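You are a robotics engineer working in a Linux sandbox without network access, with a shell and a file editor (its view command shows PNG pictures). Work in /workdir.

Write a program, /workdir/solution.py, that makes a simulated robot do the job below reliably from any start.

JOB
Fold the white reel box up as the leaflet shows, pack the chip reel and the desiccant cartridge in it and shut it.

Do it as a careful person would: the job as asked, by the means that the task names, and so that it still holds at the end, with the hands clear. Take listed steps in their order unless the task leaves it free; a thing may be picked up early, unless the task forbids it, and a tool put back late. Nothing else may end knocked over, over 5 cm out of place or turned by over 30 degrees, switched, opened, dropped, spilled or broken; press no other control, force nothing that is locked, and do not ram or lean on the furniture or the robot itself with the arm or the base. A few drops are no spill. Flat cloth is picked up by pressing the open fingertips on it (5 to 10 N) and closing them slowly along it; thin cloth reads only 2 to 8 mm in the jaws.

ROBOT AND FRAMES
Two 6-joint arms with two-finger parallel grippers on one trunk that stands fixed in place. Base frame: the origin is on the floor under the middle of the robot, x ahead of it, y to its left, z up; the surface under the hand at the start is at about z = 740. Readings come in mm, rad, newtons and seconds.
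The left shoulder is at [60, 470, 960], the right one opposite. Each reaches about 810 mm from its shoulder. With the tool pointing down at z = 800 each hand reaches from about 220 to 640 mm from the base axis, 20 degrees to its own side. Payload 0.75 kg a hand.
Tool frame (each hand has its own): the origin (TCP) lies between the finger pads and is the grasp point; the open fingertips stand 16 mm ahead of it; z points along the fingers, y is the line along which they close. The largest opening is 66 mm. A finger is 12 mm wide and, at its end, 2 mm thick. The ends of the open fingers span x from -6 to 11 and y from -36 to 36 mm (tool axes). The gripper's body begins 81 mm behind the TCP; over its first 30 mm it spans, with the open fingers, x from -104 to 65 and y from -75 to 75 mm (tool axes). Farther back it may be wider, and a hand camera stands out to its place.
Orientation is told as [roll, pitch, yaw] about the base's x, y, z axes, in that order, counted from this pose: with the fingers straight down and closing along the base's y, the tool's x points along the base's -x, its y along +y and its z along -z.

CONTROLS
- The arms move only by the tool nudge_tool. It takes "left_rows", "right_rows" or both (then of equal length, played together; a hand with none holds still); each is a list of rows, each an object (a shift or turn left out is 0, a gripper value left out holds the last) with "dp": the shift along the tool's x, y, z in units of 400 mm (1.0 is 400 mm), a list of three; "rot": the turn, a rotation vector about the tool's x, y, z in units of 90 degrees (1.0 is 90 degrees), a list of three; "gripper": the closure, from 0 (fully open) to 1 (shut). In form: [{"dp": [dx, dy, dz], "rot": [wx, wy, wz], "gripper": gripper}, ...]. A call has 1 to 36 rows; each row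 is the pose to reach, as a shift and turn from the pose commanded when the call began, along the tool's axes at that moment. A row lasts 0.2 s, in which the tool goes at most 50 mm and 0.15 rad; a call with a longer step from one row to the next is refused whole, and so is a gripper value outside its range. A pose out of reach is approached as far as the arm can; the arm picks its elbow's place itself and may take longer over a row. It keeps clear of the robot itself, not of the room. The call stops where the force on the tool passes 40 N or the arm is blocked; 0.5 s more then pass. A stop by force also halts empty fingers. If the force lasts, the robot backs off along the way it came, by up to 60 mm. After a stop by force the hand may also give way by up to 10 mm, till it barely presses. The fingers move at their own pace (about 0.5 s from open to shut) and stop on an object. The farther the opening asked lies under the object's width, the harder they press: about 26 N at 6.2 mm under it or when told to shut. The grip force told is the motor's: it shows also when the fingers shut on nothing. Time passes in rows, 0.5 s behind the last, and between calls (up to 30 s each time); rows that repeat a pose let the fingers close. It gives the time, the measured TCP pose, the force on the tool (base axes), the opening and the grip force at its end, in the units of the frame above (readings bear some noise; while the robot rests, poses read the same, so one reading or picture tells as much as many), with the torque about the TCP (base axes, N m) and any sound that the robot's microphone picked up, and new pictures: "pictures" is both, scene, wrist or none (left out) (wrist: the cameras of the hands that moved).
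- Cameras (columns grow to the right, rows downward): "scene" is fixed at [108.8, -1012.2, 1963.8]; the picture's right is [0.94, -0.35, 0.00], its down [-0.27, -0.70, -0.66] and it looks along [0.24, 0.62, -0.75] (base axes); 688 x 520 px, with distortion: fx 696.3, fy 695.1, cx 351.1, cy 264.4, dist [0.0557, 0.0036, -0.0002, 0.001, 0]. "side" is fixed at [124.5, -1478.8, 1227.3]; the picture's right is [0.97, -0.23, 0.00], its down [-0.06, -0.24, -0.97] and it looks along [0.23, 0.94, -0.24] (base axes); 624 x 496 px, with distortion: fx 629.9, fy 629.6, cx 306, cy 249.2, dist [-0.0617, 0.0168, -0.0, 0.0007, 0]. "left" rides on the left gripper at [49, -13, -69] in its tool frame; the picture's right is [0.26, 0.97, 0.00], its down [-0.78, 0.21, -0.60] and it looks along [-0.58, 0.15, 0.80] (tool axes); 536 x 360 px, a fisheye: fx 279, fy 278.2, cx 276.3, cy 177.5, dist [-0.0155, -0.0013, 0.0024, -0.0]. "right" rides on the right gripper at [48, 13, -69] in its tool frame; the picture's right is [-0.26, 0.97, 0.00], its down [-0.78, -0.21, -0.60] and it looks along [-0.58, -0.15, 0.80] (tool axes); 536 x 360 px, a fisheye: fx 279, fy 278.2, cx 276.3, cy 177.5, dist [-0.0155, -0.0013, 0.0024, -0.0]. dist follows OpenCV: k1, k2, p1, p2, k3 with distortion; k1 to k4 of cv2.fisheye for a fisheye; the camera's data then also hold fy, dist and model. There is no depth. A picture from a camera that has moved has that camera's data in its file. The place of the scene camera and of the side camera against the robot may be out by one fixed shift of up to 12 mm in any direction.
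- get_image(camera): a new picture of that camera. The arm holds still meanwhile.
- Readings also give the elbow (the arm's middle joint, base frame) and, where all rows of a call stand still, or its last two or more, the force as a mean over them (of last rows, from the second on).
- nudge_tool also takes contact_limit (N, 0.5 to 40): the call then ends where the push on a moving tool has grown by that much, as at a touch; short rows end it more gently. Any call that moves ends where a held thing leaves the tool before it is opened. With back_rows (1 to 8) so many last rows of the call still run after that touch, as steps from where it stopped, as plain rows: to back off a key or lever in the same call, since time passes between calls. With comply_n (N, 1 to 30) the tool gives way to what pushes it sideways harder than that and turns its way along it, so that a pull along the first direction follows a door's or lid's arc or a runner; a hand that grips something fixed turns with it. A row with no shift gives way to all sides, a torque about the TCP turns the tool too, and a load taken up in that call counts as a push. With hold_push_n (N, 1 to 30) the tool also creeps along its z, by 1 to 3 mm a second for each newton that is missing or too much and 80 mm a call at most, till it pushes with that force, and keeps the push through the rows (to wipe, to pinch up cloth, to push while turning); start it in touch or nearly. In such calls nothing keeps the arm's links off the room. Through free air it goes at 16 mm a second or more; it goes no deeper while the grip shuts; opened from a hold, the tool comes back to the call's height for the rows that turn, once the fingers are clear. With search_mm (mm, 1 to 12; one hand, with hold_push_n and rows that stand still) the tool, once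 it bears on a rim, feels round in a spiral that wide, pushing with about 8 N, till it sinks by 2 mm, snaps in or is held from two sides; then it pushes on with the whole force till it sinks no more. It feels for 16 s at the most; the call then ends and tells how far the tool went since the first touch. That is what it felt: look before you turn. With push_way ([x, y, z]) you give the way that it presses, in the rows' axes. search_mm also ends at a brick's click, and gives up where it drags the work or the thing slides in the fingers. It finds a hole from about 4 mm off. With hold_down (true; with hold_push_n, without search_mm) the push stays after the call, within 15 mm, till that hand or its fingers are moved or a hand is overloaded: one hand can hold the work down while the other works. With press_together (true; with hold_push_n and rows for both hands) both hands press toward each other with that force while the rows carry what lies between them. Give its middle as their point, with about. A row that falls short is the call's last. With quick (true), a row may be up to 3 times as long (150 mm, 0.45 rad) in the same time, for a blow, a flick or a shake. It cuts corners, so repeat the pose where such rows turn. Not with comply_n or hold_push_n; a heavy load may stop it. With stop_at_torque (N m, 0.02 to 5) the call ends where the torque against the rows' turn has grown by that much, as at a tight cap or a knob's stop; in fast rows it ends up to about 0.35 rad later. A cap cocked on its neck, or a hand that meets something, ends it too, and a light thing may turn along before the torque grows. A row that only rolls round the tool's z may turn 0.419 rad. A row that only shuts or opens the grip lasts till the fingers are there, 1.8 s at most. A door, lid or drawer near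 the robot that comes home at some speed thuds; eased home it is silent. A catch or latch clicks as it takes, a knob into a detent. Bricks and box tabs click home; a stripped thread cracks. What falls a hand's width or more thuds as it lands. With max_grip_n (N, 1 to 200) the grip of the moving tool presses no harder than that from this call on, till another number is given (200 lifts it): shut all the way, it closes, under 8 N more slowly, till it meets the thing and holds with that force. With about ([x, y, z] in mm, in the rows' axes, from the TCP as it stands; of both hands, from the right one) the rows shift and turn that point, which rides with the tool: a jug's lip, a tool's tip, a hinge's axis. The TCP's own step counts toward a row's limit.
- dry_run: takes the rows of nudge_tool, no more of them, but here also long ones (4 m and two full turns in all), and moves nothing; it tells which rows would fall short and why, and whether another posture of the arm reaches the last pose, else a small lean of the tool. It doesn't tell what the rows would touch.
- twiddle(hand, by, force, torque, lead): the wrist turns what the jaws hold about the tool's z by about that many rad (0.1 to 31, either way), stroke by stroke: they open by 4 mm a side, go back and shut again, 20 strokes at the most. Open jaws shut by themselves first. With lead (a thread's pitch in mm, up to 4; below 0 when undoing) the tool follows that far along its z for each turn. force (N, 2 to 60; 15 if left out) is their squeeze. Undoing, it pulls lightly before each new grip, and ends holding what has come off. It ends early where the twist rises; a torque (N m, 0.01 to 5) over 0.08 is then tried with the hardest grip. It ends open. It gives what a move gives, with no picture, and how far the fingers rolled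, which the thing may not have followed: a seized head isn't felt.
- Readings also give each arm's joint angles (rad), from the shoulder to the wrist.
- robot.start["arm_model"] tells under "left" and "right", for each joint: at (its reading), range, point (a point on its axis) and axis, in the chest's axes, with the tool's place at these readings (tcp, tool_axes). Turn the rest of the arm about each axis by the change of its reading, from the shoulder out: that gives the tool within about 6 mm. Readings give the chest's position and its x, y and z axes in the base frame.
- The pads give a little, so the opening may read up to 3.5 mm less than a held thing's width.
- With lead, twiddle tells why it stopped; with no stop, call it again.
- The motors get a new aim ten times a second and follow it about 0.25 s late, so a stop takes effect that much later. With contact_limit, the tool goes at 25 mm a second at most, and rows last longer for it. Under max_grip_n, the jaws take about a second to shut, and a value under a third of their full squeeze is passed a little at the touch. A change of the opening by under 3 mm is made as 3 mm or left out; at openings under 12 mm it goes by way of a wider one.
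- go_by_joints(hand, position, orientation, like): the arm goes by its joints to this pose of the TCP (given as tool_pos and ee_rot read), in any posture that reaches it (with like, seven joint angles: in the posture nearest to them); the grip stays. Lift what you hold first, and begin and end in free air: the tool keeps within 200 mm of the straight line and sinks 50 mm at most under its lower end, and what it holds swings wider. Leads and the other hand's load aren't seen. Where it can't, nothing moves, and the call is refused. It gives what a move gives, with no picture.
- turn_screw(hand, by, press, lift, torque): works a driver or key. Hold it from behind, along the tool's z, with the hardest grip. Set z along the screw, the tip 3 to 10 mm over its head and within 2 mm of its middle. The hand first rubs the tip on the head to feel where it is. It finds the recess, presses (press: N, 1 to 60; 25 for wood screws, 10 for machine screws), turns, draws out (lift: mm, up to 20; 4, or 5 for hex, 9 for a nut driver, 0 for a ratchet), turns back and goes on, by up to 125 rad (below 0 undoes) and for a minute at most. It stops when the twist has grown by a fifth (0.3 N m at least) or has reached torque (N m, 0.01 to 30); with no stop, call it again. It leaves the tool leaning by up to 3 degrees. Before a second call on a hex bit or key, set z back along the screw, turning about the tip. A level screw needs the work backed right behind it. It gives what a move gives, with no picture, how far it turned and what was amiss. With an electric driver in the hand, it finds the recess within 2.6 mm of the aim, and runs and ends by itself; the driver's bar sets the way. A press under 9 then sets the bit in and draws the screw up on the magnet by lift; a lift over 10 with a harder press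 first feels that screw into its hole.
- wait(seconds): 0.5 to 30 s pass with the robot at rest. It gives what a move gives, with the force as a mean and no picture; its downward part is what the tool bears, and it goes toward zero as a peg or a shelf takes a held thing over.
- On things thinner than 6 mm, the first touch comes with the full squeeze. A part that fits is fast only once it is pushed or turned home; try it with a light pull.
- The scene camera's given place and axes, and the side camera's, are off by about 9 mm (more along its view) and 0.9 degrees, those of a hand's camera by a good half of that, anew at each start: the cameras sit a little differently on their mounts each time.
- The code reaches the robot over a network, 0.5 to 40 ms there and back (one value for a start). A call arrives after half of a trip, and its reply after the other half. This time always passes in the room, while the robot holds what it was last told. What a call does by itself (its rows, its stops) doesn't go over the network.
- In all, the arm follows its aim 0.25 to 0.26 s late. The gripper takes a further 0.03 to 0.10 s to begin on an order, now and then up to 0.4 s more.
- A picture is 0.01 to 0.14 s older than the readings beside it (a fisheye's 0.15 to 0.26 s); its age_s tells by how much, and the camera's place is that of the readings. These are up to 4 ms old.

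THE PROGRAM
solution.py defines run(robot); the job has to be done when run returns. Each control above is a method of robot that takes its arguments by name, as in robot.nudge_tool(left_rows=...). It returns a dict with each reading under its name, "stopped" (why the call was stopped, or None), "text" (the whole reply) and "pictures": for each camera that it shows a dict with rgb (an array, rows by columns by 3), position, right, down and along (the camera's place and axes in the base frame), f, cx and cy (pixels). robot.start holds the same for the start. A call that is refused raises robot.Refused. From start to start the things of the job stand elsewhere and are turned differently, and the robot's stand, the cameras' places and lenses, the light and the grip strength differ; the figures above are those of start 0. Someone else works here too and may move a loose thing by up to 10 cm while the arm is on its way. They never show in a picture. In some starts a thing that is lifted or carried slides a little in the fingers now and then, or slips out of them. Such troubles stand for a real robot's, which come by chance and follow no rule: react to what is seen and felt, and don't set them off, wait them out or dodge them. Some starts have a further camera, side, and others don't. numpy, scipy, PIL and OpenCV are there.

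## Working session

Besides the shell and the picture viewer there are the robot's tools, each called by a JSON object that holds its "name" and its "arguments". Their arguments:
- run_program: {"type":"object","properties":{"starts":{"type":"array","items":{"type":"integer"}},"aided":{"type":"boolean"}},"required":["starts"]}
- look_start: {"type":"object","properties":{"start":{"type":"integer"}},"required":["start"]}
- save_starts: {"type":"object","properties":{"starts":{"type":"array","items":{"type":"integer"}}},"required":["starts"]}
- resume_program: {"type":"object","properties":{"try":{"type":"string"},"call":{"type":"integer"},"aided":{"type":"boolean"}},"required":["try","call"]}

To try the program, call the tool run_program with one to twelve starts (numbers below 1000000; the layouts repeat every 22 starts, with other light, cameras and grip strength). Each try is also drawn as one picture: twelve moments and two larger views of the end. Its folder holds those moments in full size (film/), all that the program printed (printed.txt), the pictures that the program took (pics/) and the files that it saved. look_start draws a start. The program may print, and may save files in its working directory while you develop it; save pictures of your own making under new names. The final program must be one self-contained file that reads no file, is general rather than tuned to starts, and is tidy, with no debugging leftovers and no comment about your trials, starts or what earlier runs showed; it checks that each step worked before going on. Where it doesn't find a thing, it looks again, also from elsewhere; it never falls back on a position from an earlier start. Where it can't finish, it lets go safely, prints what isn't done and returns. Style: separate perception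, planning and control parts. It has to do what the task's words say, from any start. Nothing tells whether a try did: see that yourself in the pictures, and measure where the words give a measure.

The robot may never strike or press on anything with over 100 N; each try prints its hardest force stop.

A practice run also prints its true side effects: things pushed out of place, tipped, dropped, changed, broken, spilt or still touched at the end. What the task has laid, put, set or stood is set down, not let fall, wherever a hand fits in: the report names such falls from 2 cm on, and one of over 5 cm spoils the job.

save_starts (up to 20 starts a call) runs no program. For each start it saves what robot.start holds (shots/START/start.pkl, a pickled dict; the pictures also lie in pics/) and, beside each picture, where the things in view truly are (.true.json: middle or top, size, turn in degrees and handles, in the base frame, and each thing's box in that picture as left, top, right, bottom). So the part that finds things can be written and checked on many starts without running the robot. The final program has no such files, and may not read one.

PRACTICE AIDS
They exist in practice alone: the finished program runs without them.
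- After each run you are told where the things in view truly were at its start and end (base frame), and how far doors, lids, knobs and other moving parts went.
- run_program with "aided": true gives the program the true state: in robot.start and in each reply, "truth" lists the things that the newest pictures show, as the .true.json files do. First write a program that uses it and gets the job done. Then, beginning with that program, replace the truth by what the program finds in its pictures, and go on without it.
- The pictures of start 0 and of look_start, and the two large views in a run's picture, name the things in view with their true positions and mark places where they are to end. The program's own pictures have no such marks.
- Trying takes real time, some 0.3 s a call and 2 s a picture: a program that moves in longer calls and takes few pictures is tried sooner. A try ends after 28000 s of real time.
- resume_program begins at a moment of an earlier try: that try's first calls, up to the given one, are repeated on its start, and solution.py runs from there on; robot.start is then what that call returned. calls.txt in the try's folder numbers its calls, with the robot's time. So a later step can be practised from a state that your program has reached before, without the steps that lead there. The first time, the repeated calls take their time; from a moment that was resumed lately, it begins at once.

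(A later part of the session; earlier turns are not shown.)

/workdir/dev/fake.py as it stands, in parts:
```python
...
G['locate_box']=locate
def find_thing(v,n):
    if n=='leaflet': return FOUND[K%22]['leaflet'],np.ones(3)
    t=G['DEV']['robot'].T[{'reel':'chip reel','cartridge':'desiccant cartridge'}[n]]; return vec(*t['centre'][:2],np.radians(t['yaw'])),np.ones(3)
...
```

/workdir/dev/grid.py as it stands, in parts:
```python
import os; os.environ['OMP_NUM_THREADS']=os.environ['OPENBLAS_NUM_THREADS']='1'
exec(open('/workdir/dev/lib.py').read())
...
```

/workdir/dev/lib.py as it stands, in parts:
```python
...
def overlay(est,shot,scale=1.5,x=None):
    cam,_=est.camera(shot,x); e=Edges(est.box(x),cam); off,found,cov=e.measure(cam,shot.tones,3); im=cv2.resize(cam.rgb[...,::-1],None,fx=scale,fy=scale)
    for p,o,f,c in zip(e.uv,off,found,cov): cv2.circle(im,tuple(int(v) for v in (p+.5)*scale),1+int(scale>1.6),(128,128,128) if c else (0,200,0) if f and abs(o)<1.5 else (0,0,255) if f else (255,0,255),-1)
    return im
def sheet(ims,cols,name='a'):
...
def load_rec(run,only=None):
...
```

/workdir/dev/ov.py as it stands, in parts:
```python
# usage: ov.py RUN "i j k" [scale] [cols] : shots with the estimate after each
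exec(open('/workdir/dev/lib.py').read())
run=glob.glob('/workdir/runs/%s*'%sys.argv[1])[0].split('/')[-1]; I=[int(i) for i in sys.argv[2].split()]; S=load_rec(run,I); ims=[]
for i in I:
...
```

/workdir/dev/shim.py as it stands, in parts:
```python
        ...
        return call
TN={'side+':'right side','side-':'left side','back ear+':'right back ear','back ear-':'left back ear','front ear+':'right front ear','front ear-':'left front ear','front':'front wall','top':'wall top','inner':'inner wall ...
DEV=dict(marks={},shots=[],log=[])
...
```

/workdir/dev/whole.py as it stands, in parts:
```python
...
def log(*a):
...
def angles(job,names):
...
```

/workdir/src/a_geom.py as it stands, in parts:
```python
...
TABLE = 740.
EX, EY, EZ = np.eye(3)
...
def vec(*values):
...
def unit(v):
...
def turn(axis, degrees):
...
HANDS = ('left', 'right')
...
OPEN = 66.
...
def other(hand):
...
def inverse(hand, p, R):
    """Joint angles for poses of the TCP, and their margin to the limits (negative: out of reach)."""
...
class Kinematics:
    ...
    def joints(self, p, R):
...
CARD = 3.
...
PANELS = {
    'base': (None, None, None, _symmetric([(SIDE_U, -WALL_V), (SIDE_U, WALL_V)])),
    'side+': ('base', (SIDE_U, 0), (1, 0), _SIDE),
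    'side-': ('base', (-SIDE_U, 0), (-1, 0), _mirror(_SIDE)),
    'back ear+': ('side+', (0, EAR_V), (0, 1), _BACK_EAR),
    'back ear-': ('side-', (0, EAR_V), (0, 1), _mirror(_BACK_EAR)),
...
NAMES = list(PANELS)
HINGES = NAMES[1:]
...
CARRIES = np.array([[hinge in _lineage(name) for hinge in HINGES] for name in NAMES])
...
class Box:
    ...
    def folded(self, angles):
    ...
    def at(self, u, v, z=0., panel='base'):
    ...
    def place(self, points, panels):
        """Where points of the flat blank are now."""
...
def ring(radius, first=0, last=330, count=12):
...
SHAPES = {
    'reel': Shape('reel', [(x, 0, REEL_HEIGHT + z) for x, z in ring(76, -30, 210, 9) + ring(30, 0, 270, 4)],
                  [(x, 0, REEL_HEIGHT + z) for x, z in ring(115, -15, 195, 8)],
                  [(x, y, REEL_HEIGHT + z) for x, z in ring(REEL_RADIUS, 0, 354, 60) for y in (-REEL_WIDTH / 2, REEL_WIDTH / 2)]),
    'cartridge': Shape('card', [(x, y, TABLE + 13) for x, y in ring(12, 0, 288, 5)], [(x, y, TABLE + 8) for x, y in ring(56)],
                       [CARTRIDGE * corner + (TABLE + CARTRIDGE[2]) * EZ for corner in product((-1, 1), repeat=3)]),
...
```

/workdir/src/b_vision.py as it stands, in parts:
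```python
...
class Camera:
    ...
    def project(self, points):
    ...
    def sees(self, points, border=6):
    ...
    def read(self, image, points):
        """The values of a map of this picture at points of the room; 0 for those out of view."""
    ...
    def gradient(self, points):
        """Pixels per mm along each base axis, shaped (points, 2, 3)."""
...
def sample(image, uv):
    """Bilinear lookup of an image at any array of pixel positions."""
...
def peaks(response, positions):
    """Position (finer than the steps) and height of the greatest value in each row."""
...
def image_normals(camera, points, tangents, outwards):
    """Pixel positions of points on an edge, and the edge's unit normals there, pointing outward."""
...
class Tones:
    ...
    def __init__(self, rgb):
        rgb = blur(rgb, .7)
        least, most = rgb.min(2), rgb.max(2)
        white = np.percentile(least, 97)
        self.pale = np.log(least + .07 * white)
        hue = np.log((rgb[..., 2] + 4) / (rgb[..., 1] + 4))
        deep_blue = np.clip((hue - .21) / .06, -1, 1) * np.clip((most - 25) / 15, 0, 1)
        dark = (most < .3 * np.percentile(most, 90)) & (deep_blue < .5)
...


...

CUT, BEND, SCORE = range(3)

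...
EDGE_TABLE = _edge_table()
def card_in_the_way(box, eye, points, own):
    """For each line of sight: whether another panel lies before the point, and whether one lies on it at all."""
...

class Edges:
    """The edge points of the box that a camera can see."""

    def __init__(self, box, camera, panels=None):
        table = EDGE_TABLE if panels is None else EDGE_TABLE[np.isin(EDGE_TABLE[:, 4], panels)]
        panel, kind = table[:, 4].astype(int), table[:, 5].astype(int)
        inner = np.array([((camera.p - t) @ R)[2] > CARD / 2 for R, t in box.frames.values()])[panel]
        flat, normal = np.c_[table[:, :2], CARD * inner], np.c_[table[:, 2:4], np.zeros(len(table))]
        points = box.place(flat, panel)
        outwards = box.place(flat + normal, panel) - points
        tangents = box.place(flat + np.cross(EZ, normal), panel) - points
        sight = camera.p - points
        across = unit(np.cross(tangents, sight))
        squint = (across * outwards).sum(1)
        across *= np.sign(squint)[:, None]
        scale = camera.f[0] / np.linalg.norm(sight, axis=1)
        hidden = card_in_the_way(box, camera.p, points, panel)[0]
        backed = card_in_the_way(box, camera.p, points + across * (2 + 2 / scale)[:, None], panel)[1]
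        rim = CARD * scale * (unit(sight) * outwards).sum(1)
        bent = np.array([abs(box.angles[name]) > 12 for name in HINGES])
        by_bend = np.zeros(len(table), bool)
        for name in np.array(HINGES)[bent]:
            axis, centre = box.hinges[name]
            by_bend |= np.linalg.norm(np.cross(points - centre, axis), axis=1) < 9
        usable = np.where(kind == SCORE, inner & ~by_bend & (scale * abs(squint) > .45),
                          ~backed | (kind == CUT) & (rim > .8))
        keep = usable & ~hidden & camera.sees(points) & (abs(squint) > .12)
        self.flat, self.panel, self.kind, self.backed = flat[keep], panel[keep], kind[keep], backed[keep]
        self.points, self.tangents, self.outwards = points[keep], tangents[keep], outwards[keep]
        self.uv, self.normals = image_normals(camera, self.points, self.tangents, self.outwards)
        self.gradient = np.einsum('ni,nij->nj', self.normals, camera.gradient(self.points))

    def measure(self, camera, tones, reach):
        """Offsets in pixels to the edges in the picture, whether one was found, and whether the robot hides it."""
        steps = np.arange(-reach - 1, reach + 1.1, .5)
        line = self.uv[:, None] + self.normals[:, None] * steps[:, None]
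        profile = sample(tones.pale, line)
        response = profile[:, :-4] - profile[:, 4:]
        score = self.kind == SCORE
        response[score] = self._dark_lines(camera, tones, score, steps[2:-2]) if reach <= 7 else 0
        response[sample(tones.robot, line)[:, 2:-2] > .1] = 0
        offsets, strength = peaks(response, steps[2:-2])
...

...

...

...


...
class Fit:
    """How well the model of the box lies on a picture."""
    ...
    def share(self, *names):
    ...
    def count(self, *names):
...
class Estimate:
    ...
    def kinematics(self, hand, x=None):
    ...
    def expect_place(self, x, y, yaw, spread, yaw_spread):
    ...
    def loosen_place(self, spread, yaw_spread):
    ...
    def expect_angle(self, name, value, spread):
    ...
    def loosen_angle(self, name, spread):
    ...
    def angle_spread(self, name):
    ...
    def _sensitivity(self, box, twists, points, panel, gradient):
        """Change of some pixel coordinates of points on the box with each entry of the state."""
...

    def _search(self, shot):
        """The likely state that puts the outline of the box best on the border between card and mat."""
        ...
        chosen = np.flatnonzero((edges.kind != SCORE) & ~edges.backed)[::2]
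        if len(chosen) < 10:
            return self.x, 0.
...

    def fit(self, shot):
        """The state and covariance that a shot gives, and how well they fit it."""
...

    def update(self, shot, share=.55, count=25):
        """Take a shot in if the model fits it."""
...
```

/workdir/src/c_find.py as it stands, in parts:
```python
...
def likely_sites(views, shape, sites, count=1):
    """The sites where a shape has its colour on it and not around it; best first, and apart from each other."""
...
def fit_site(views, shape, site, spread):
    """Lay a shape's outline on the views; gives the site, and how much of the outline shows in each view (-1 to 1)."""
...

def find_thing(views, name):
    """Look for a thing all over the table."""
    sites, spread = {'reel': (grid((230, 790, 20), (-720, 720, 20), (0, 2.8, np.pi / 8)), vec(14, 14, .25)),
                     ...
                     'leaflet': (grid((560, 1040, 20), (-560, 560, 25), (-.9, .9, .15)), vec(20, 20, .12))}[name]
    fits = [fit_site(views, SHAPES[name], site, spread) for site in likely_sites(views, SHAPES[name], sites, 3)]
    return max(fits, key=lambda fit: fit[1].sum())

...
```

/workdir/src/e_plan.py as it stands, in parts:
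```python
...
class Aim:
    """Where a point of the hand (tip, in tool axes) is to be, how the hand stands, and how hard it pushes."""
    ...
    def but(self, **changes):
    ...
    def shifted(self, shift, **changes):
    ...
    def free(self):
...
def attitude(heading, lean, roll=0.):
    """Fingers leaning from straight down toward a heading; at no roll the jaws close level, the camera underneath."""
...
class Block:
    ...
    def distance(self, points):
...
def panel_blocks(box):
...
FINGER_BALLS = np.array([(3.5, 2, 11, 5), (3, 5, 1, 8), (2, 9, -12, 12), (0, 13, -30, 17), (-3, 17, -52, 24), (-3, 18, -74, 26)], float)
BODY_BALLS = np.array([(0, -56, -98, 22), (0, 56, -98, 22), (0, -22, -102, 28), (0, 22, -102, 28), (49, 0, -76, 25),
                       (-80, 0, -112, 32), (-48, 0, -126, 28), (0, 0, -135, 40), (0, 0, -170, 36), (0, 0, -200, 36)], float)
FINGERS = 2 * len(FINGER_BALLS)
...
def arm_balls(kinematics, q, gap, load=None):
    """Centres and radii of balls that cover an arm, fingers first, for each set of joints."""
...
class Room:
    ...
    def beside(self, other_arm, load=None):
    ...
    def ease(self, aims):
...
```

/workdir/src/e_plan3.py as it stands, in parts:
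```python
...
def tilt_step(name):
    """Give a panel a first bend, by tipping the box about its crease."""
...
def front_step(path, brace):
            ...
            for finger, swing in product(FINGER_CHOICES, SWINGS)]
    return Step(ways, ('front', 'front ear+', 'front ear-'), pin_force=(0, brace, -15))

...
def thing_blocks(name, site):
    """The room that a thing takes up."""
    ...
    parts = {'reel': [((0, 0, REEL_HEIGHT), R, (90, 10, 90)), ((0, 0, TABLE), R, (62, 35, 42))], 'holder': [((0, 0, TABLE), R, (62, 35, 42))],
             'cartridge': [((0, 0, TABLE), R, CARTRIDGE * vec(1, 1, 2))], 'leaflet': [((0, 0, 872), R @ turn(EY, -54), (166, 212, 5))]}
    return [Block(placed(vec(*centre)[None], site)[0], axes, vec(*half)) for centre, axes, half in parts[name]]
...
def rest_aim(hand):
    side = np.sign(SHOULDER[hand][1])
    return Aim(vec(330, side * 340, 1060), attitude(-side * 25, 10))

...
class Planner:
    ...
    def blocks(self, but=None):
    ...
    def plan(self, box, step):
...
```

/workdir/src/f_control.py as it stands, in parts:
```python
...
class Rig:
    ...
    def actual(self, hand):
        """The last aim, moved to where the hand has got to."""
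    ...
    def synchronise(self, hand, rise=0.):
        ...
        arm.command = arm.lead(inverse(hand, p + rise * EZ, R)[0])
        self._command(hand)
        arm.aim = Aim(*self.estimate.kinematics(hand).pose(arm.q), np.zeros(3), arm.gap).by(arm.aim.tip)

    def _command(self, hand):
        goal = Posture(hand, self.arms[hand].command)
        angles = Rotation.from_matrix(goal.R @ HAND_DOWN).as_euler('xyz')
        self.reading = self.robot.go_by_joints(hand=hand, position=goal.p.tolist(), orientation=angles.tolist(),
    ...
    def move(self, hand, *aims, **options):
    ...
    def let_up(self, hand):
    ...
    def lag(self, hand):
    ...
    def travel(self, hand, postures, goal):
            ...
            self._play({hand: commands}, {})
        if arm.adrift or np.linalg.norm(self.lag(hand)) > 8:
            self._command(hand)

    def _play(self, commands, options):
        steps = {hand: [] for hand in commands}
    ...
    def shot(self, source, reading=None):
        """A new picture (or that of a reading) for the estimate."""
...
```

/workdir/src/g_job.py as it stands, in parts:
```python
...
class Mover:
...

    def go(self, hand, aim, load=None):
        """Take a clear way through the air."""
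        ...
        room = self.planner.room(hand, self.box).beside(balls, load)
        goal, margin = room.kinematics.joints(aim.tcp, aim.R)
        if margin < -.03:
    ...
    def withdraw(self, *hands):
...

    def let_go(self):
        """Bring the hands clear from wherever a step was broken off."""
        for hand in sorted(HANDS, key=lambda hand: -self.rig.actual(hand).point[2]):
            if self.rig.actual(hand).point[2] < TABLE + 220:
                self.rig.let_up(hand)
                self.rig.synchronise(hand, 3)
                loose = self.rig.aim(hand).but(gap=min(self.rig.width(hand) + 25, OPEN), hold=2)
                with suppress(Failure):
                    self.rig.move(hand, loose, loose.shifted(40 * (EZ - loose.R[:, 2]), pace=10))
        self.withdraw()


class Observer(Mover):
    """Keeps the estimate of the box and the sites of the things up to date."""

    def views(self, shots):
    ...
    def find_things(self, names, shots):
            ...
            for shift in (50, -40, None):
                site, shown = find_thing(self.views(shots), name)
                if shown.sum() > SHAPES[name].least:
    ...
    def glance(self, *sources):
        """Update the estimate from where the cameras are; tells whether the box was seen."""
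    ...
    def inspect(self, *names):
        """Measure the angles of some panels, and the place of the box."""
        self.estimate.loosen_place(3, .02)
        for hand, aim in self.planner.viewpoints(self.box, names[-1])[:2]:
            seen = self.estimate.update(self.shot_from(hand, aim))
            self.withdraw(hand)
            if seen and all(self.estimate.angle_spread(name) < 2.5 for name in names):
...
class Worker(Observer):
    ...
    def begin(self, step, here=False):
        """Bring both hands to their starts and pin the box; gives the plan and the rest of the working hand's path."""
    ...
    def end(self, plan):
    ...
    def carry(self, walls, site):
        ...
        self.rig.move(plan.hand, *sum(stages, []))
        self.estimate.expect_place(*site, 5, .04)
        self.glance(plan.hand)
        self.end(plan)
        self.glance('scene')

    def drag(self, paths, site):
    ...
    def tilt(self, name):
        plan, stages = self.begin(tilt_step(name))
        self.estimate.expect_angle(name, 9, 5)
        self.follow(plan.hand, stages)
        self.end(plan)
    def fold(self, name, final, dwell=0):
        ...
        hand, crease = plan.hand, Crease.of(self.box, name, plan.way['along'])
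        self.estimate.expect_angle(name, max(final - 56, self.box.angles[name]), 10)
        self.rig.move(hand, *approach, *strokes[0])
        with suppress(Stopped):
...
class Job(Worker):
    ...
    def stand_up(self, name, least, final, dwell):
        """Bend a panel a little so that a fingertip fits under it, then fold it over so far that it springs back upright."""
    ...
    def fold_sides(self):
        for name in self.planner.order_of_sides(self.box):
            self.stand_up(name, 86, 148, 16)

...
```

```bash
cd /workdir && python3 - <<'EOF'
p='/workdir/src/b_vision.py'; s=open(p).read()
a=s.index("        white = np.percentile(least, 97)"); b=s.index("# =====",a)
s=s[:a]+'''        gloom, bright = .07 * np.percentile(least, 97), np.percentile(most, 90)
        self.pale, self.blue = np.log(least + gloom), np.log(rgb[..., 2] + gloom)
        over_red, over_green = (np.log((rgb[..., 2] + 4) / (rgb[..., i] + 4)) for i in (0, 1))
        bluish, deep_blue = np.clip((over_red - .11) / .12, -1, 1), np.clip((over_green - .21) / .06, -1, 1)
        dark = (most < .3 * bright) & (over_red < .03)
        self.robot = cv2.dilate(cv2.morphologyEx(dark.astype(np.uint8), cv2.MORPH_OPEN, np.ones((7, 7))),
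                                np.ones((7, 7))).astype(np.float32)
        lit = np.clip(np.where(bluish > 0, (most - 25) / 15, (most / bright - .28) / .12), 0, 1).astype(np.float32)
        self.card = lit * np.minimum(-bluish, np.clip((over_green + .38) / .06, -1, 1))
        self.mat, self.reel = lit * np.minimum(bluish, -deep_blue), lit * np.minimum(bluish, deep_blue)


'''+s[b:]
s=s.replace("CUT, BEND, SCORE = range(3)","CUT, BEND, SCORE, RIM = range(4)")
a=s.index("class Edges:"); b=s.index("# =====",a)
s=s[:a]+'''class Edges:
    """The edge points of some panels that a camera can see. A cut edge that faces it shows as a dark rim."""

    def __init__(self, box, camera, panels=np.ones(len(NAMES), bool)):
        table = EDGE_TABLE[panels[EDGE_TABLE[:, 4].astype(int)]]
        panel, kind = table[:, 4].astype(int), table[:, 5].astype(int)
        flat, normal = np.c_[table[:, :2], np.full(len(table), CARD / 2)], np.c_[table[:, 2:4], np.zeros(len(table))]
        points = box.place(flat, panel)
        outwards, faces = (box.place(flat + way, panel) - points for way in (normal, EZ))
        tangents, sight = np.cross(faces, outwards), camera.p - points
        scale = camera.f[0] / np.linalg.norm(sight, axis=1)
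        rim, face = unit(np.c_[(sight * outwards).sum(1), (sight * faces).sum(1)]).T
        across = np.sign(face + 1e-9)[:, None] * (face[:, None] * outwards - rim[:, None] * faces)
        kind = np.where((kind == CUT) & (rim > .6) & (CARD * scale * rim > 1) & (points[:, 2] > TABLE + 12), RIM, kind)
        points = points + faces * (np.sign(face) * (kind != RIM) * CARD / 2)[:, None]
        hidden = card_in_the_way(box, camera.p, points, panel)[0]
        backed = card_in_the_way(box, camera.p, points + across * (2 + 2 / scale)[:, None], panel)[1]
        by_bend = np.zeros(len(table), bool)
        for axis, centre in (box.hinges[name] for name in HINGES if abs(box.angles[name]) > 12):
            by_bend |= ((points - centre) ** 2).sum(1) - ((points - centre) @ axis) ** 2 < 81
        usable = np.select([kind == SCORE, kind == RIM], [~by_bend & (scale * face > .45), True],
                           (abs(face) > .12) & (~backed | (kind == CUT) & (CARD * scale * rim > .8)))
        keep = usable & ~hidden & camera.sees(points)
        self.panel, self.kind, self.backed, self.points, self.tangents = (part[keep] for part in (panel, kind, backed, points, tangents))
        self.uv, self.normals = image_normals(camera, self.points, self.tangents, across[keep])
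        self.gradient = np.einsum('ni,nij->nj', self.normals, camera.gradient(self.points))
        self.scale = np.linalg.norm(self.gradient, axis=1)
        self.half_width = self.scale * np.where(kind == RIM, CARD / 2 * rim, 3 * face)[keep]

    def measure(self, tones, reach):
        """Offsets in pixels to the edges in the picture, how distinct each is, and whether the robot hides it."""
        steps = np.arange(-reach, reach + .1, .5)
        line = self.uv[:, None] + self.normals[:, None] * steps[:, None]
        along = (self.normals @ [[0, 1], [-1, 0]] * self.scale[:, None])[:, None]

        def tone(image, *offsets):
            return np.mean([sample(image, line + (self.normals * np.reshape(offset, (-1, 1)))[:, None] + along * t)
                            for offset in offsets for t in (-2.2, 0, 2.2)], 0)

        width, kind = self.half_width, self.kind[:, None]
        middle, left, right = tone(tones.blue, -.4 * width, .4 * width), tone(tones.blue, -width - 1.3), tone(tones.blue, width + 1.3)
        response = np.select([kind == SCORE, kind == RIM],
                             [5 * ((left + right) / 2 - middle) * (abs(left - right) < .1) * (reach <= 7), np.minimum(left, right) - middle],
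                             tone(tones.pale, -1) - tone(tones.pale, 1))
        response[sample(tones.robot, line) > .1] = 0
        offsets, strength = peaks(response, steps)
        covered = sample(tones.robot, self.uv) > .1
        return offsets, strength * ~covered, covered


'''+s[b:]
a=s.index("    def _search(self, shot):"); b=s.index("        if len(chosen) < 10:")
s=s[:a]+'''    def _search(self, shot, panels):
        """The likely state that puts the outline of some panels best on the border between card and mat."""
        box, (camera, twists) = self.box(), self.camera(shot)
        edges = Edges(box, camera, panels)
        chosen = np.flatnonzero((edges.kind < SCORE) & ~edges.backed)[::2]
'''+s[b:]
a=s.index("    def fit(self, shot):"); b=s.index("    def update(self")
s=s[:a]+'''    def _scan(self, shot, x, name):
        """The angle of a hinge, if the picture tells it beyond doubt."""
        box, camera, spread = self.box(x), self.camera(shot, x)[0], self.angle_spread(name)
        changes = np.arange(-3 * spread - 3, 3 * spread + 3, 1.5)
        merit = -(changes / spread) ** 2 / 3
        for i, change in enumerate(changes):
            edges = Edges(box.folded({name: box.angles[name] + change}), camera, CARRIES[:, HINGES.index(name)])
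            _, strength, covered = edges.measure(shot.tones, 1.5)
            merit[i] += (np.clip(strength / .25, 0, 1) - .35) @ (~covered * np.where(edges.panel == NAMES.index(name), 1, .6))
        best = changes[np.argmax(merit)]
        rivals = merit[abs(changes - best) > 9]
        return box.angles[name] + best if merit.max() > max(rivals.max(initial=0), 0) + 2 else None

    def _refine(self, shot, x, panels, reaches):
        prior = np.linalg.inv(self.P)
        for reach in reaches:
            box, (camera, twists) = self.box(x), self.camera(shot, x)
            edges = Edges(box, camera, panels)
            offsets, strength, covered = edges.measure(shot.tones, reach)
            J = self._sensitivity(box, twists, edges.points, edges.panel, edges.gradient)
            found, softness = strength > .13, edges.scale * vec(.4, 1.5, .7, .5)[edges.kind]
            trust = found / (1.5 + 4 * softness ** 2)
            tolerance = max(reach / 5, .7) + softness
            step = np.zeros(51)
            for _ in range(6):
                weight = trust / (1 + ((offsets - J @ step) / tolerance) ** 2) ** 2
                information = J.T @ (J * weight[:, None]) + prior
                step = np.linalg.solve(information, J.T @ (weight * offsets) - prior @ (x - self.x))
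            x = x + step
        matched = found & (abs(offsets - J @ step) < 1.2 + softness)
        counted = ~covered & (edges.kind != SCORE)
        return x, np.linalg.inv(information), Fit(edges.panel[counted], matched[counted])

    def fit(self, shot):
        """The state and covariance that a shot gives, and how well they fit it. Panels whose angles are
        in doubt count only after a scan has found them."""
        self.x[self.JITTER] = self.P[self.JITTER, :] = self.P[:, self.JITTER] = 0
        self.P[self.JITTER, self.JITTER] = np.diag(self.JITTER_SPREAD ** 2)
        loose = np.array([self.angle_spread(name) > 3.2 for name in HINGES])
        x, doubt = self._search(shot, ~CARRIES[:, loose].any(1))
        x = self._refine(shot, x, ~CARRIES[:, loose].any(1), (12, 8, 6, 4) if doubt > 2.5 and shot.q is not None else (6, 4))[0]
        for i in np.flatnonzero(loose):
            angle = self._scan(shot, x, HINGES[i]) if (CARRIES[i + 1] & loose).sum() == 1 else None
            if angle is not None:
                x[self.ANGLES.start + i], loose[i] = angle, False
        return self._refine(shot, x, ~CARRIES[:, loose].any(1), (3, 3))

'''+s[b:]
open(p,'w').write(s)
p='/workdir/dev/lib.py'; s=open(p).read()
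s=s.replace("off,found,cov=e.measure(cam,shot.tones,3)","off,found,cov=e.measure(shot.tones,3); found=found>.13")
open(p,'w').write(s)
EOF
cat > dev/scan.py <<'EOF'
# usage: scan.py RUN : for each shot, start from perturbed true angles and see what the scans find
import os; os.environ['OMP_NUM_THREADS']=os.environ['OPENBLAS_NUM_THREADS']='1'
exec(open('/workdir/dev/lib.py').read())
TN={'side+':'right side','side-':'left side','back ear+':'right back ear','back ear-':'left back ear','front ear+':'right front ear','front ear-':'left front ear','front':'front wall','top':'wall top','inner':'inner wall','back':'back wall','lid':'lid','wing+':'right lid wing','wing-':'left lid wing','flap':'lid flap'}
run=glob.glob('/workdir/runs/%s*'%sys.argv[1])[0].split('/')[-1]; I=list(eval(sys.argv[2])); S=load_rec(run,I); rng=np.random.default_rng(0)
for i in I:
    s=S[i]; est=s['est']; A=s['true'][2]; N=[n for n in HINGES if abs(A[n])>4]
    for n in N: est.expect_angle(n,A[n]+rng.normal()*8,10)
    t=time.time(); x,P,f=est.fit(s['shot']); est.x,est.P=x,P; b=est.box()
    print(i,s['source'][0],'%.2f %.1fs'%(f.share(),time.time()-t),(b.origin-s['true'][0])[:2].round(),*('%s %.0f:%s'%(n.replace(' ear','E'),A[n],'%+.0f'%(b.angles[n]-A[n]) if est.angle_spread(n)<4 else '-') for n in N))
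EOF
python3 dev/scan.py 083 "range(19,38)"
```

```text
19 l 0.94 0.2s [ 1. -1.] side+ 8:-0
20 s 0.97 0.2s [-0.  1.] side+ 8:-
21 l 0.94 0.2s [-0.  0.] side+ 8:+0
22 l 0.95 0.2s [-0.  1.] side+ 8:+0
23 r 0.97 0.2s [1. 1.] side+ 86:- backE+ -9:- frontE+ -9:-
24 s 0.96 0.2s [-0.  0.] side+ 86:- backE+ -9:- frontE+ -9:-
25 l 0.90 0.4s [-0.  0.] side+ 86:+0 backE+ -9:-1 frontE+ -9:-
26 l 0.91 0.4s [-0.  1.] side+ 86:+1 backE+ -9:-1 frontE+ -9:-
27 l 0.99 0.4s [ 0. -1.] side+ 94:+1 backE+ -34:-1 frontE+ -36:-
28 s 0.96 0.2s [-0. -0.] side+ 94:- backE+ -34:- frontE+ -36:-
29 l 0.90 0.3s [-0. -0.] side+ 94:+0 backE+ -34:- frontE+ -36:-0
30 l 0.87 0.3s [-1. -0.] side+ 94:-1 backE+ -34:- frontE+ -36:-0
31 l 0.96 0.3s [-0. -1.] side+ 89:- side- 10:-0 backE+ -34:- frontE+ -36:-
32 s 0.83 0.5s [-0.  0.] side+ 89:-3 side- 10:- backE+ -34:- frontE+ -36:+3
33 l 0.98 0.5s [-0. -0.] side+ 89:+0 side- 10:-0 backE+ -34:-1 frontE+ -36:-
34 l 0.58 0.5s [-2.  4.] side+ 90:+2 side- 10:+10 backE+ -34:-1 frontE+ -36:-
35 s 0.96 0.3s [-0.  1.] side+ 90:- side- 10:- backE+ -34:- frontE+ -36:-
36 r 0.96 0.3s [-1.  1.] side+ 90:- side- 10:-0 backE+ -34:- frontE+ -36:-
37 r 0.94 0.3s [-1.  1.] side+ 90:- side- 10:-0 backE+ -34:- frontE+ -36:-
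```

```bash
cd /workdir && cat > dev/curve.py <<'EOF'
exec(open('/workdir/dev/lib.py').read())
run=glob.glob('/workdir/runs/%s*'%sys.argv[1])[0].split('/')[-1]; I=list(eval(sys.argv[2])); name=sys.argv[3]; S=load_rec(run,I); ims=[]
for i in I:
    s=S[i]; est=s['est']; A=s['true'][2]
    for n in HINGES: est.expect_angle(n,A[n],.5)
    x=est.fit(s['shot'])[0]; box=est.box(x); cam=est.camera(s['shot'],x)[0]; o=[]
    for d in range(-24,25,3):
        e=Edges(box.folded({name:A[name]+d}),cam,CARRIES[:,HINGES.index(name)]); _,st,cov=e.measure(s['shot'].tones,1.5); r=e.kind==RIM
        o.append('%d:%.0f(%d/%d)'%(d,((np.clip(st/.25,0,1)-.35)*~cov).sum(),(r&(st>.13)).sum(),r.sum()))
    print(i,*o); u,v=cam.project(box.at(*np.mean(PANELS[name][3],0),0,name)); ims+=[cv2.getRectSubPix(im,(640,260),(int(u*3),int(v*3))) for im in(cv2.resize(cam.rgb[...,::-1],None,fx=3,fy=3),overlay(est,s['shot'],3,x))]
sheet(ims,2)
EOF
python3 dev/curve.py 083 "23,28" side+
```

```text
23 -24:-18(0/58) -21:-18(0/62) -18:-19(0/66) -15:-18(0/66) -12:-18(0/66) -9:-16(0/66) -6:-15(0/66) -3:2(5/66) 0:10(23/66) 3:-22(3/66) 6:-16(7/66) 9:-4(13/66) 12:-10(0/66) 15:-29(0/66) 18:-44(0/66) 21:-46(0/66) 24:-48(0/66)
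28 -24:-8(0/7) -21:-7(0/7) -18:-5(0/7) -15:-4(0/37) -12:-2(0/54) -9:0(0/54) -6:5(0/66) -3:8(3/66) 0:8(3/66) 3:-1(4/66) 6:-2(3/66) 9:-6(3/66) 12:-12(0/66) 15:-16(0/66) 18:-16(0/66) 21:-10(0/66) 24:-7(0/73)
```

View /workdir/v/a.png

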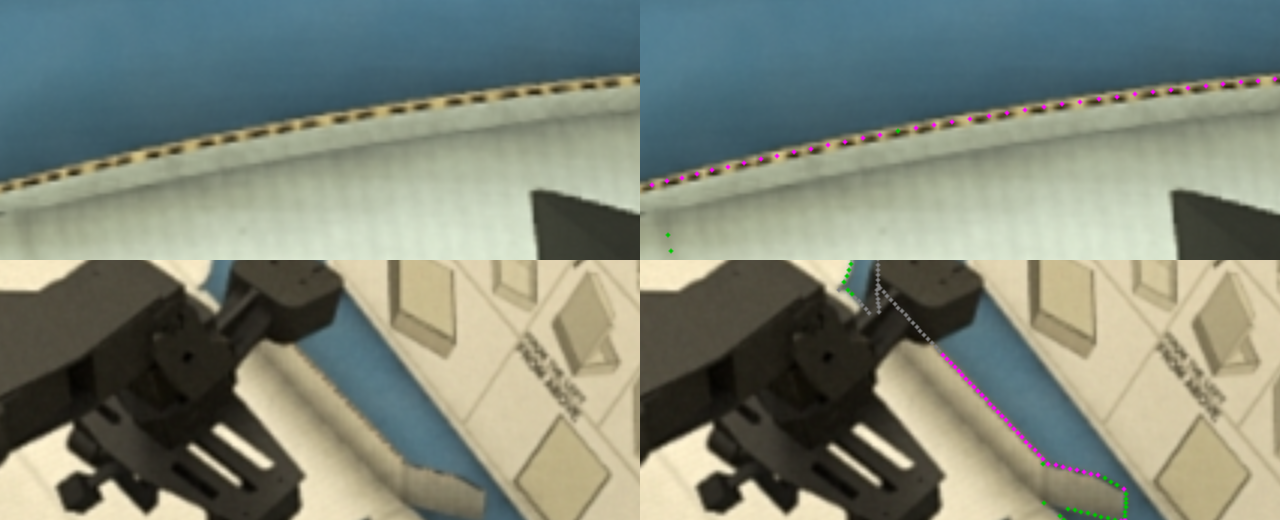

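```bash
cd /workdir && python3 - <<'EOF'
p='/workdir/src/b_vision.py'; s=open(p).read()
s=s.replace('''        bluish, deep_blue = np.clip((over_red - .11) / .12, -1, 1), np.clip((over_green - .21) / .06, -1, 1)
''','''        bluish, deep_blue = np.clip((over_red - .11) / .12, -1, 1), np.clip((over_green - .21) / .06, -1, 1)
        self.warm = -over_red
''')
s=s.replace('''        response = np.select([kind == SCORE, kind == RIM],
                             [5 * ((left + right) / 2 - middle) * (abs(left - right) < .1) * (reach <= 7), np.minimum(left, right) - middle],
                             tone(tones.pale, -1) - tone(tones.pale, 1))
''','''        score = 5 * ((left + right) / 2 - middle) * (abs(left - right) < .1) * (reach <= 7)
        rim = np.maximum(np.minimum(left, right) - middle, (tone(tones.warm, width - .7) - tone(tones.warm, width + 1.3) - .15) * ~self.backed[:, None])
        response = np.select([kind == SCORE, kind == RIM], [score, rim], tone(tones.pale, -1) - tone(tones.pale, 1))
''')
open(p,'w').write(s)
EOF
python3 dev/scan.py 083 "23,24,27,28,31,32,34,35"; python3 dev/f2.py 2>&1 | tail -22 | cut -c1-160
```

```text
23 r 0.97 0.4s [1. 1.] side+ 86:-0 backE+ -9:+0 frontE+ -9:+0
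24 s 0.95 0.4s [-0.  0.] side+ 86:+1 backE+ -9:- frontE+ -9:+2
27 l 0.99 0.4s [ 0. -1.] side+ 94:+1 backE+ -34:-1 frontE+ -36:-
28 s 0.95 0.4s [-0. -1.] side+ 94:+0 backE+ -34:- frontE+ -36:+4
31 l 0.96 0.3s [-1. -1.] side+ 89:- side- 10:-0 backE+ -34:- frontE+ -36:-
32 s 0.97 0.5s [-0.  0.] side+ 89:+0 side- 10:- backE+ -34:- frontE+ -36:+5
34 l 0.61 0.5s [-1.  4.] side+ 90:+2 side- 10:+9 backE+ -34:-1 frontE+ -36:-
35 s 0.92 0.5s [-0.  1.] side+ 90:+0 side- 10:- backE+ -34:-3 frontE+ -36:+4
 0 re   7, 19,  1 q0.59 ca  91,-272,-55 q0.29 le 713,-77,5 q0.19 box#1 29 edge 220 0.00 t2
 1 re   5,  5,  5 q0.37 ca  -4,  8,  1 q0.77 le 751,-147,14 q0.28 box#0 24 edge 216 0.01 t2
 2 re  19,  4, -1 q0.31 ca  99,-176,-64 q0.37 le 738,133,7 q0.26 box#0 25 edge 272 0.00 t2
 3 re  -2,-19, -2 q0.57 ca  -4,-16, -1 q0.78 le 802,-53,2 q0.25 box#1 34 edge 256 -0.01 t2
 4 re  16,-12,  0 q0.62 ca  19,-11, -4 q0.72 le 714,-1,-2 q0.23 box#0 19 edge 224 0.00 t2
 5 re  15,  8,  8 q0.38 ca  10, 22,  3 q0.74 le 791,59,5 q0.31 box#0 36 edge 264 -0.02 t2
 6 re  12, 20, -0 q0.60 ca  12,-17, -1 q0.76 le 766,-119,1 q0.22 box#0 28 edge 276 0.00 t2
 7 re  -6,  6, -3 q0.48 ca   2, 22, -1 q0.65 le 792,-217,23 q0.28 box#0 21 edge 256 0.01 t2
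 8 re   4,  9,  1 q0.29 ca -14,  4,  2 q0.38 le 774,43,5 q0.27 box#0 23 edge 312 -0.02 t2
 9 re   4,-15,  9 q0.46 ca -244,-74,-59 q0.27 le 707,-2,-9 q0.28 box#1 25 edge 208 0.00 t2
10 re   7, 49, -6 q0.38 ca   1, 44,-61 q0.44 le 784,-46,-14 q0.30 box#0 47 edge 272 -0.01 t2
11 re -25,-16, -1 q0.59 ca  -2, 24,-60 q0.34 le 753,101,-4 q0.29 box#0 28 edge 248 0.01 t2
12 re  -0, -3, -0 q0.49 ca  12, -2, -5 q0.78 le 708,33,11 q0.33 box#1 16 edge 220 0.01 t2
13 re  11,  1, -0 q0.60 ca  14,-10, -3 q0.73 le 764,201,-0 q0.22 box#0 28 edge 232 0.00 t2
14 re  -6,-43, -4 q0.51 ca  -4,-29,-87 q0.39 le 705,-39,5 q0.22 box#0 37 edge 200 0.01 t2
15 re  10,-12, -1 q0.54 ca -76,-683,-78 q0.31 le 777,79,1 q0.24 box#0 14 edge 276 0.01 t2
16 re  -1,-12,-12 q0.34 ca -17,-19,  2 q0.73 le 844,-27,5 q0.37 box#0 27 edge 312 -0.03 t2
17 re  -2, 10,  7 q0.57 ca   6, -5, -1 q0.80 le 755,108,-6 q0.34 box#0 26 edge 268 0.01 t2
18 re   5,  3,  1 q0.38 ca   1,-14, -3 q0.70 le 725,51,8 q0.24 box#1 55 edge 220 0.00 t2
19 re   2, 13,  0 q0.55 ca   6,-15, -1 q0.71 le 772,8,-9 q0.20 box#1 30 edge 260 -0.01 t2
20 re  22,-32,  3 q0.56 ca  53, 32, -2 q0.78 le 786,-156,-10 q0.42 box#0 45 edge 268 -0.03 t2
21 re   4,  8,  1 q0.51 ca  -9,-20,-21 q0.38 le 766,105,9 q0.24 box#1 30 edge 256 -0.02 t2
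```

```bash
cd /workdir && cat > /tmp/ed.py <<'EOF'
def edit(f,*pairs):
    p='/workdir/'+f; s=open(p).read()
    for a,b in zip(pairs[::2],pairs[1::2]):
        if isinstance(a,tuple):
            i=s.index(a[0]); j=s.index(a[1],i+1); s=s[:i]+b+s[j:]
        else:
            assert s.count(a)==1,(s.count(a),a); s=s.replace(a,b)
    open(p,'w').write(s)
EOF
cp /tmp/ed.py dev/ed.py; python3 - <<'EOF'
exec(open('/workdir/dev/ed.py').read())
edit('src/f_control.py','''        if arm.adrift or np.linalg.norm(self.lag(hand)) > 8:
            self._command(hand)
''','''        if arm.adrift or np.linalg.norm(self.lag(hand)) > 8:
            with suppress(self.robot.Refused):
                self._command(hand)
''','''            self._command(hand)
        self._play(rest, options)
''','''            try:
                self._command(hand)
            except self.robot.Refused:
                self.arms[hand].command, self.arms[hand].adrift = self.joints(hand), True
        self._play(rest, options)
''')
edit('src/e_plan.py',"(0, -56, -98, 22), (0, 56, -98, 22)","(0, -56, -96, 26), (0, 56, -96, 26)","(-80, 0, -112, 32)","(-80, 0, -112, 37)")
edit('src/e_plan3.py',"Aim(vec(330, side * 340, 1060), attitude(-side * 25, 10))","Aim(vec(390, side * 370, 1060), attitude(-side * 75, 24))")
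edit('src/c_find.py','''def find_thing(views, name):
    """Look for a thing all over the table."""''','''def find_thing(views, name, blocks):
    """Look for a thing all over the table, except where other things are."""''',
'''    fits = [fit_site(views, SHAPES[name], site, spread) for site in likely_sites(views, SHAPES[name], sites, 3)]
''','''    for block in blocks:
        sites = sites[block.distance(sites * vec(1, 1, 0) + TABLE * EZ) > 15]
    fits = [fit_site(views, SHAPES[name], site, spread) for site in likely_sites(views, SHAPES[name], sites, 4)]
''')
edit('src/a_geom.py',"for x, y in ring(56)]","for x, y in ring(48)]")
edit('src/e_plan3.py',"'leaflet': [((0, 0, 872), R @ turn(EY, -54), (166, 212, 5))]}","\n             'leaflet': [((0, 0, 872), R @ turn(EY, -54), (166, 212, 5)), ((60, 0, TABLE), R, (140, 225, 20))]}")
edit('src/g_job.py',('''    def go(self, hand, aim, load=None):''','        goal, margin'),'''    def room(self, hand, load=None):
        second = other(hand)
        balls = arm_balls(self.estimate.kinematics(second), self.rig.joints(second), self.rig.aim(second).gap)
        return self.planner.room(hand, self.box).beside(balls, load)

    def go(self, hand, aim, load=None):
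        """Take a clear way through the air."""
        room = self.room(hand, load)
''',('    def let_go(self):','\n\nclass Observer'),'''    def let_go(self):
        """Bring the hands clear from wherever a step was broken off."""
        low = {hand: self.rig.actual(hand).free().but(gap=min(self.rig.width(hand) + 25, OPEN), hold=2)
               for hand in HANDS if self.rig.actual(hand).point[2] < TABLE + 220}
        while low:
            ways = [(hand, [aim.shifted(length * unit(EZ - back * aim.R[:, 2]), pace=10) for length in (25, 60)])
                    for hand, aim in low.items() for back in (1, 0, 9)]
            hand, way = max(ways, key=lambda way: self.room(way[0]).ease(way[1]))
            self.rig.let_up(hand)
            with suppress(Failure):
                self.rig.move(hand, low.pop(hand), *way)
        self.withdraw()
''',"find_thing(self.views(shots), name)","find_thing(self.views(shots), name, self.planner.blocks(name) + panel_blocks(self.box))",
'''        self.estimate.expect_place(*site, 5, .04)
        self.glance(plan.hand)
        self.end(plan)
        self.glance('scene')
''','''        self.estimate.expect_place(*site, 5, .04)
        self.estimate.loosen_angle(plan.way['name'], 2.5)
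        self.end(plan)
        self.glance(plan.hand)
''','''        plan, stages = self.begin(tilt_step(name))
''','''        plan, stages = self.begin(tilt_step(name))
        self.estimate.loosen_angle(plan.way['name'], 3.5)
''','''        self.estimate.expect_angle(name, max(final - 56, self.box.angles[name]), 10)
''','''        self.estimate.expect_angle(name, max(final - 58, self.box.angles[name]), 10)
        for ear in (ear for ear in HINGES if PANELS[ear][0] == name and final > 110):
            self.estimate.expect_angle(ear, self.box.angles[ear] - 15, 10)
''',"        self.estimate.loosen_place(3, .02)\n","""        self.estimate.loosen_place(3, .02)
        for name, angle in self.box.angles.items():
            self.estimate.loosen_angle(name, 1.5 if abs(angle) > 4 else .5)
""","self.stand_up(name, 86, 148, 16)","self.stand_up(name, 83, 148, 18)")
EOF
sed -i "s/vec(1, 1, 2))\], $/vec(1, 1, 2))],/" src/e_plan3.py
cat > /tmp/a.py <<'EOF'
exec(open('/workdir/dev/lib.py').read())
S=load_rec('083_start0',list(range(18))); est=S[17]['est']; V=[(est.camera(s['shot'])[0],s['shot'].tones) for s in S[2:9]]
np.set_printoptions(precision=2)
B=panel_blocks(est.box())
for n in('leaflet','reel','cartridge'): t=time.time(); r=find_thing(V,n,B); B+=thing_blocks(n,r[0]); print(r,time.time()-t)
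for h in HANDS: print(inverse(h,rest_aim(h).tcp,rest_aim(h).R))
sheet([cv2.resize(s['shot'].camera.rgb[...,::-1],None,fx=.7,fy=.7) for s in S[2:8]],3)
EOF
python3 /tmp/a.py; dev/mk whole; python3 dev/fake.py 0 | tail -3
```

```text
(array([728.03, -70.33,   0.13]), array([0.  , 0.21, 0.19, 0.11, 0.2 , 0.2 , 0.15], dtype=float32)) 0.6623067855834961
(array([ 527.22, -387.61,    0.24]), array([0.  , 0.  , 0.47, 0.4 , 0.27, 0.  , 0.52], dtype=float32)) 0.5506372451782227
(array([559.24, 379.73,   1.09]), array([0.57, 0.24, 0.  , 0.  , 0.12, 0.45, 0.7 ], dtype=float32)) 0.4277513027191162
(array([-0.06, -0.17,  1.76, -0.4 ,  1.42,  1.29]), np.float64(0.7603623289611736))
(array([ 0.06, -0.17,  1.76,  0.4 ,  1.42, -1.29]), np.float64(0.7603623289611736))
step 0
find_things:2023 < get_bearings:2038 < <lambda>:2484 < <lambda>:2394 < trial:2537 TypeError: find_thing() takes 2 positional arguments but 3 were given
cpu 0 s
```

View /workdir/v/a.png

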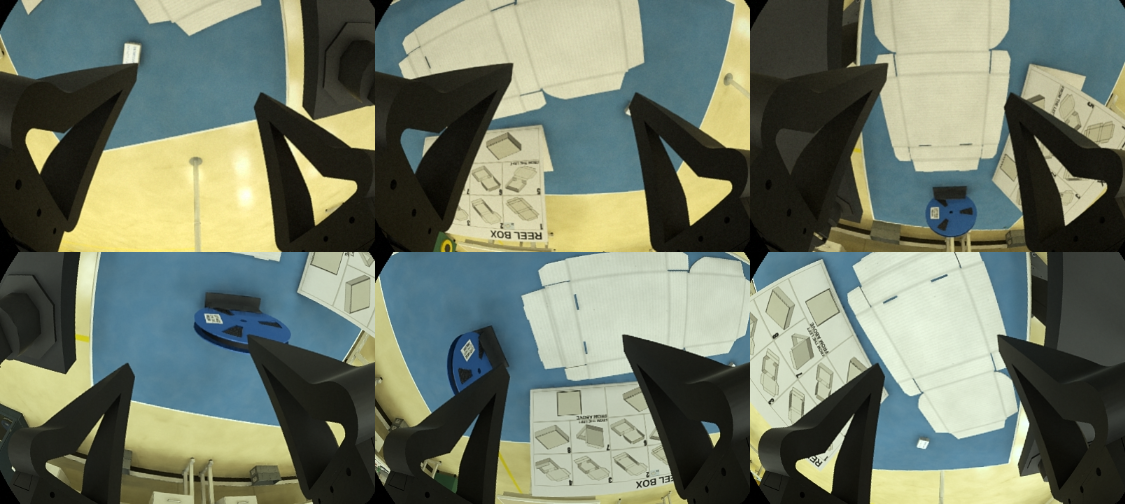

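```bash
cd /workdir && sed -i 's/def find_thing(v,n):/def find_thing(v,n,b):/' dev/fake.py && (python3 dev/fake.py 0 | tail -3; grep -v '=>' /tmp/log.txt | cut -c1-100 | sed -n '5,40p')
```

```text
step 7
achieve:2320 < shut:2391 < trial:2537 sol.Failure: shutting the lid did not work
cpu 75 s
#23 t83 take cartridge
#26 t92 lay left cartridge
#30 t102 drag  to 410 90 9
#30 t102 roll side+ {0.29 r a-40f-1s-12 }
#56 t177 fold side+ 148 18 {0.75 l a85f-1s-12l14 }
#72 t234 tilt side- {0.82 l a70f1s0 }
#86 t273 carry  to 423 33 -5 {0.63 l a60f1s-40 }
#89 t284 carry  to 410 -10 9 {0.63 l a60f1s-40 }
#86 t273 fold side- 148 18 {0.42 r a-85f1s0l8 }
#108 t343 turn_ear back ear+ 140 {1.00 l h0l10f-1 }
#124 t396 turn_ear back ear- 140 {0.82 l h225l10f-1 }
#140 t452 turn_ear front ear+ 140 {0.81 r h45l10f1 }
#156 t506 turn_ear front ear- 140 {0.92 r h0l0f1 }
#172 t563 carry  to 410 15 -12 {0.88 l a0f-1s0 }
#172 t563 tilt front {0.49 l a60f1s15 }
#189 t618 carry  to 410 -60 -5 {1.00 l a60f1s0 }
#189 t618 curl  {0.39 r f-1s0 }
#206 t687 tuck  {0.71 r f1s12 }
#222 t743 tilt wing+ {0.49 r a-20f1s-15 }
#236 t780 carry  to 405 -130 -4 {1.00 r a0f1s0 }
#236 t780 fold wing+ 142 12 {0.53 l a280f-1s-24l8 }
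#254 t844 fold wing+ 145 12 {0.71 l a280f-1s-12l14 }
#269 t896 tilt wing- {0.65 r a-20f-1s0 }
#283 t933 fold wing- 142 12 {0.26 l a280f1s0l14 }
#298 t989 fold wing- 145 12 {0.29 l a280f1s0l8 }
#313 t1043 tilt flap {0.31 r a0f-1s15 }
#327 t1088 fold flap 118 0 {0.53 l a0f1s0l14 }
#341 t1137 raise_lid  {0.35 l a0f1s0 }
#359 t1205 take reel
#362 t1212 lay right reel
#368 t1227 carry  to 400 -10 -0 {1.00 r a0f1s0 }
#371 t1241 take cartridge
#374 t1248 lay left cartridge
#378 t1263 close_lid  {0.69 r l26 }
#399 t1315 close_lid  {0.13 r l36 }
#420 t1366 close_lid  {0.13 r l36 }
```

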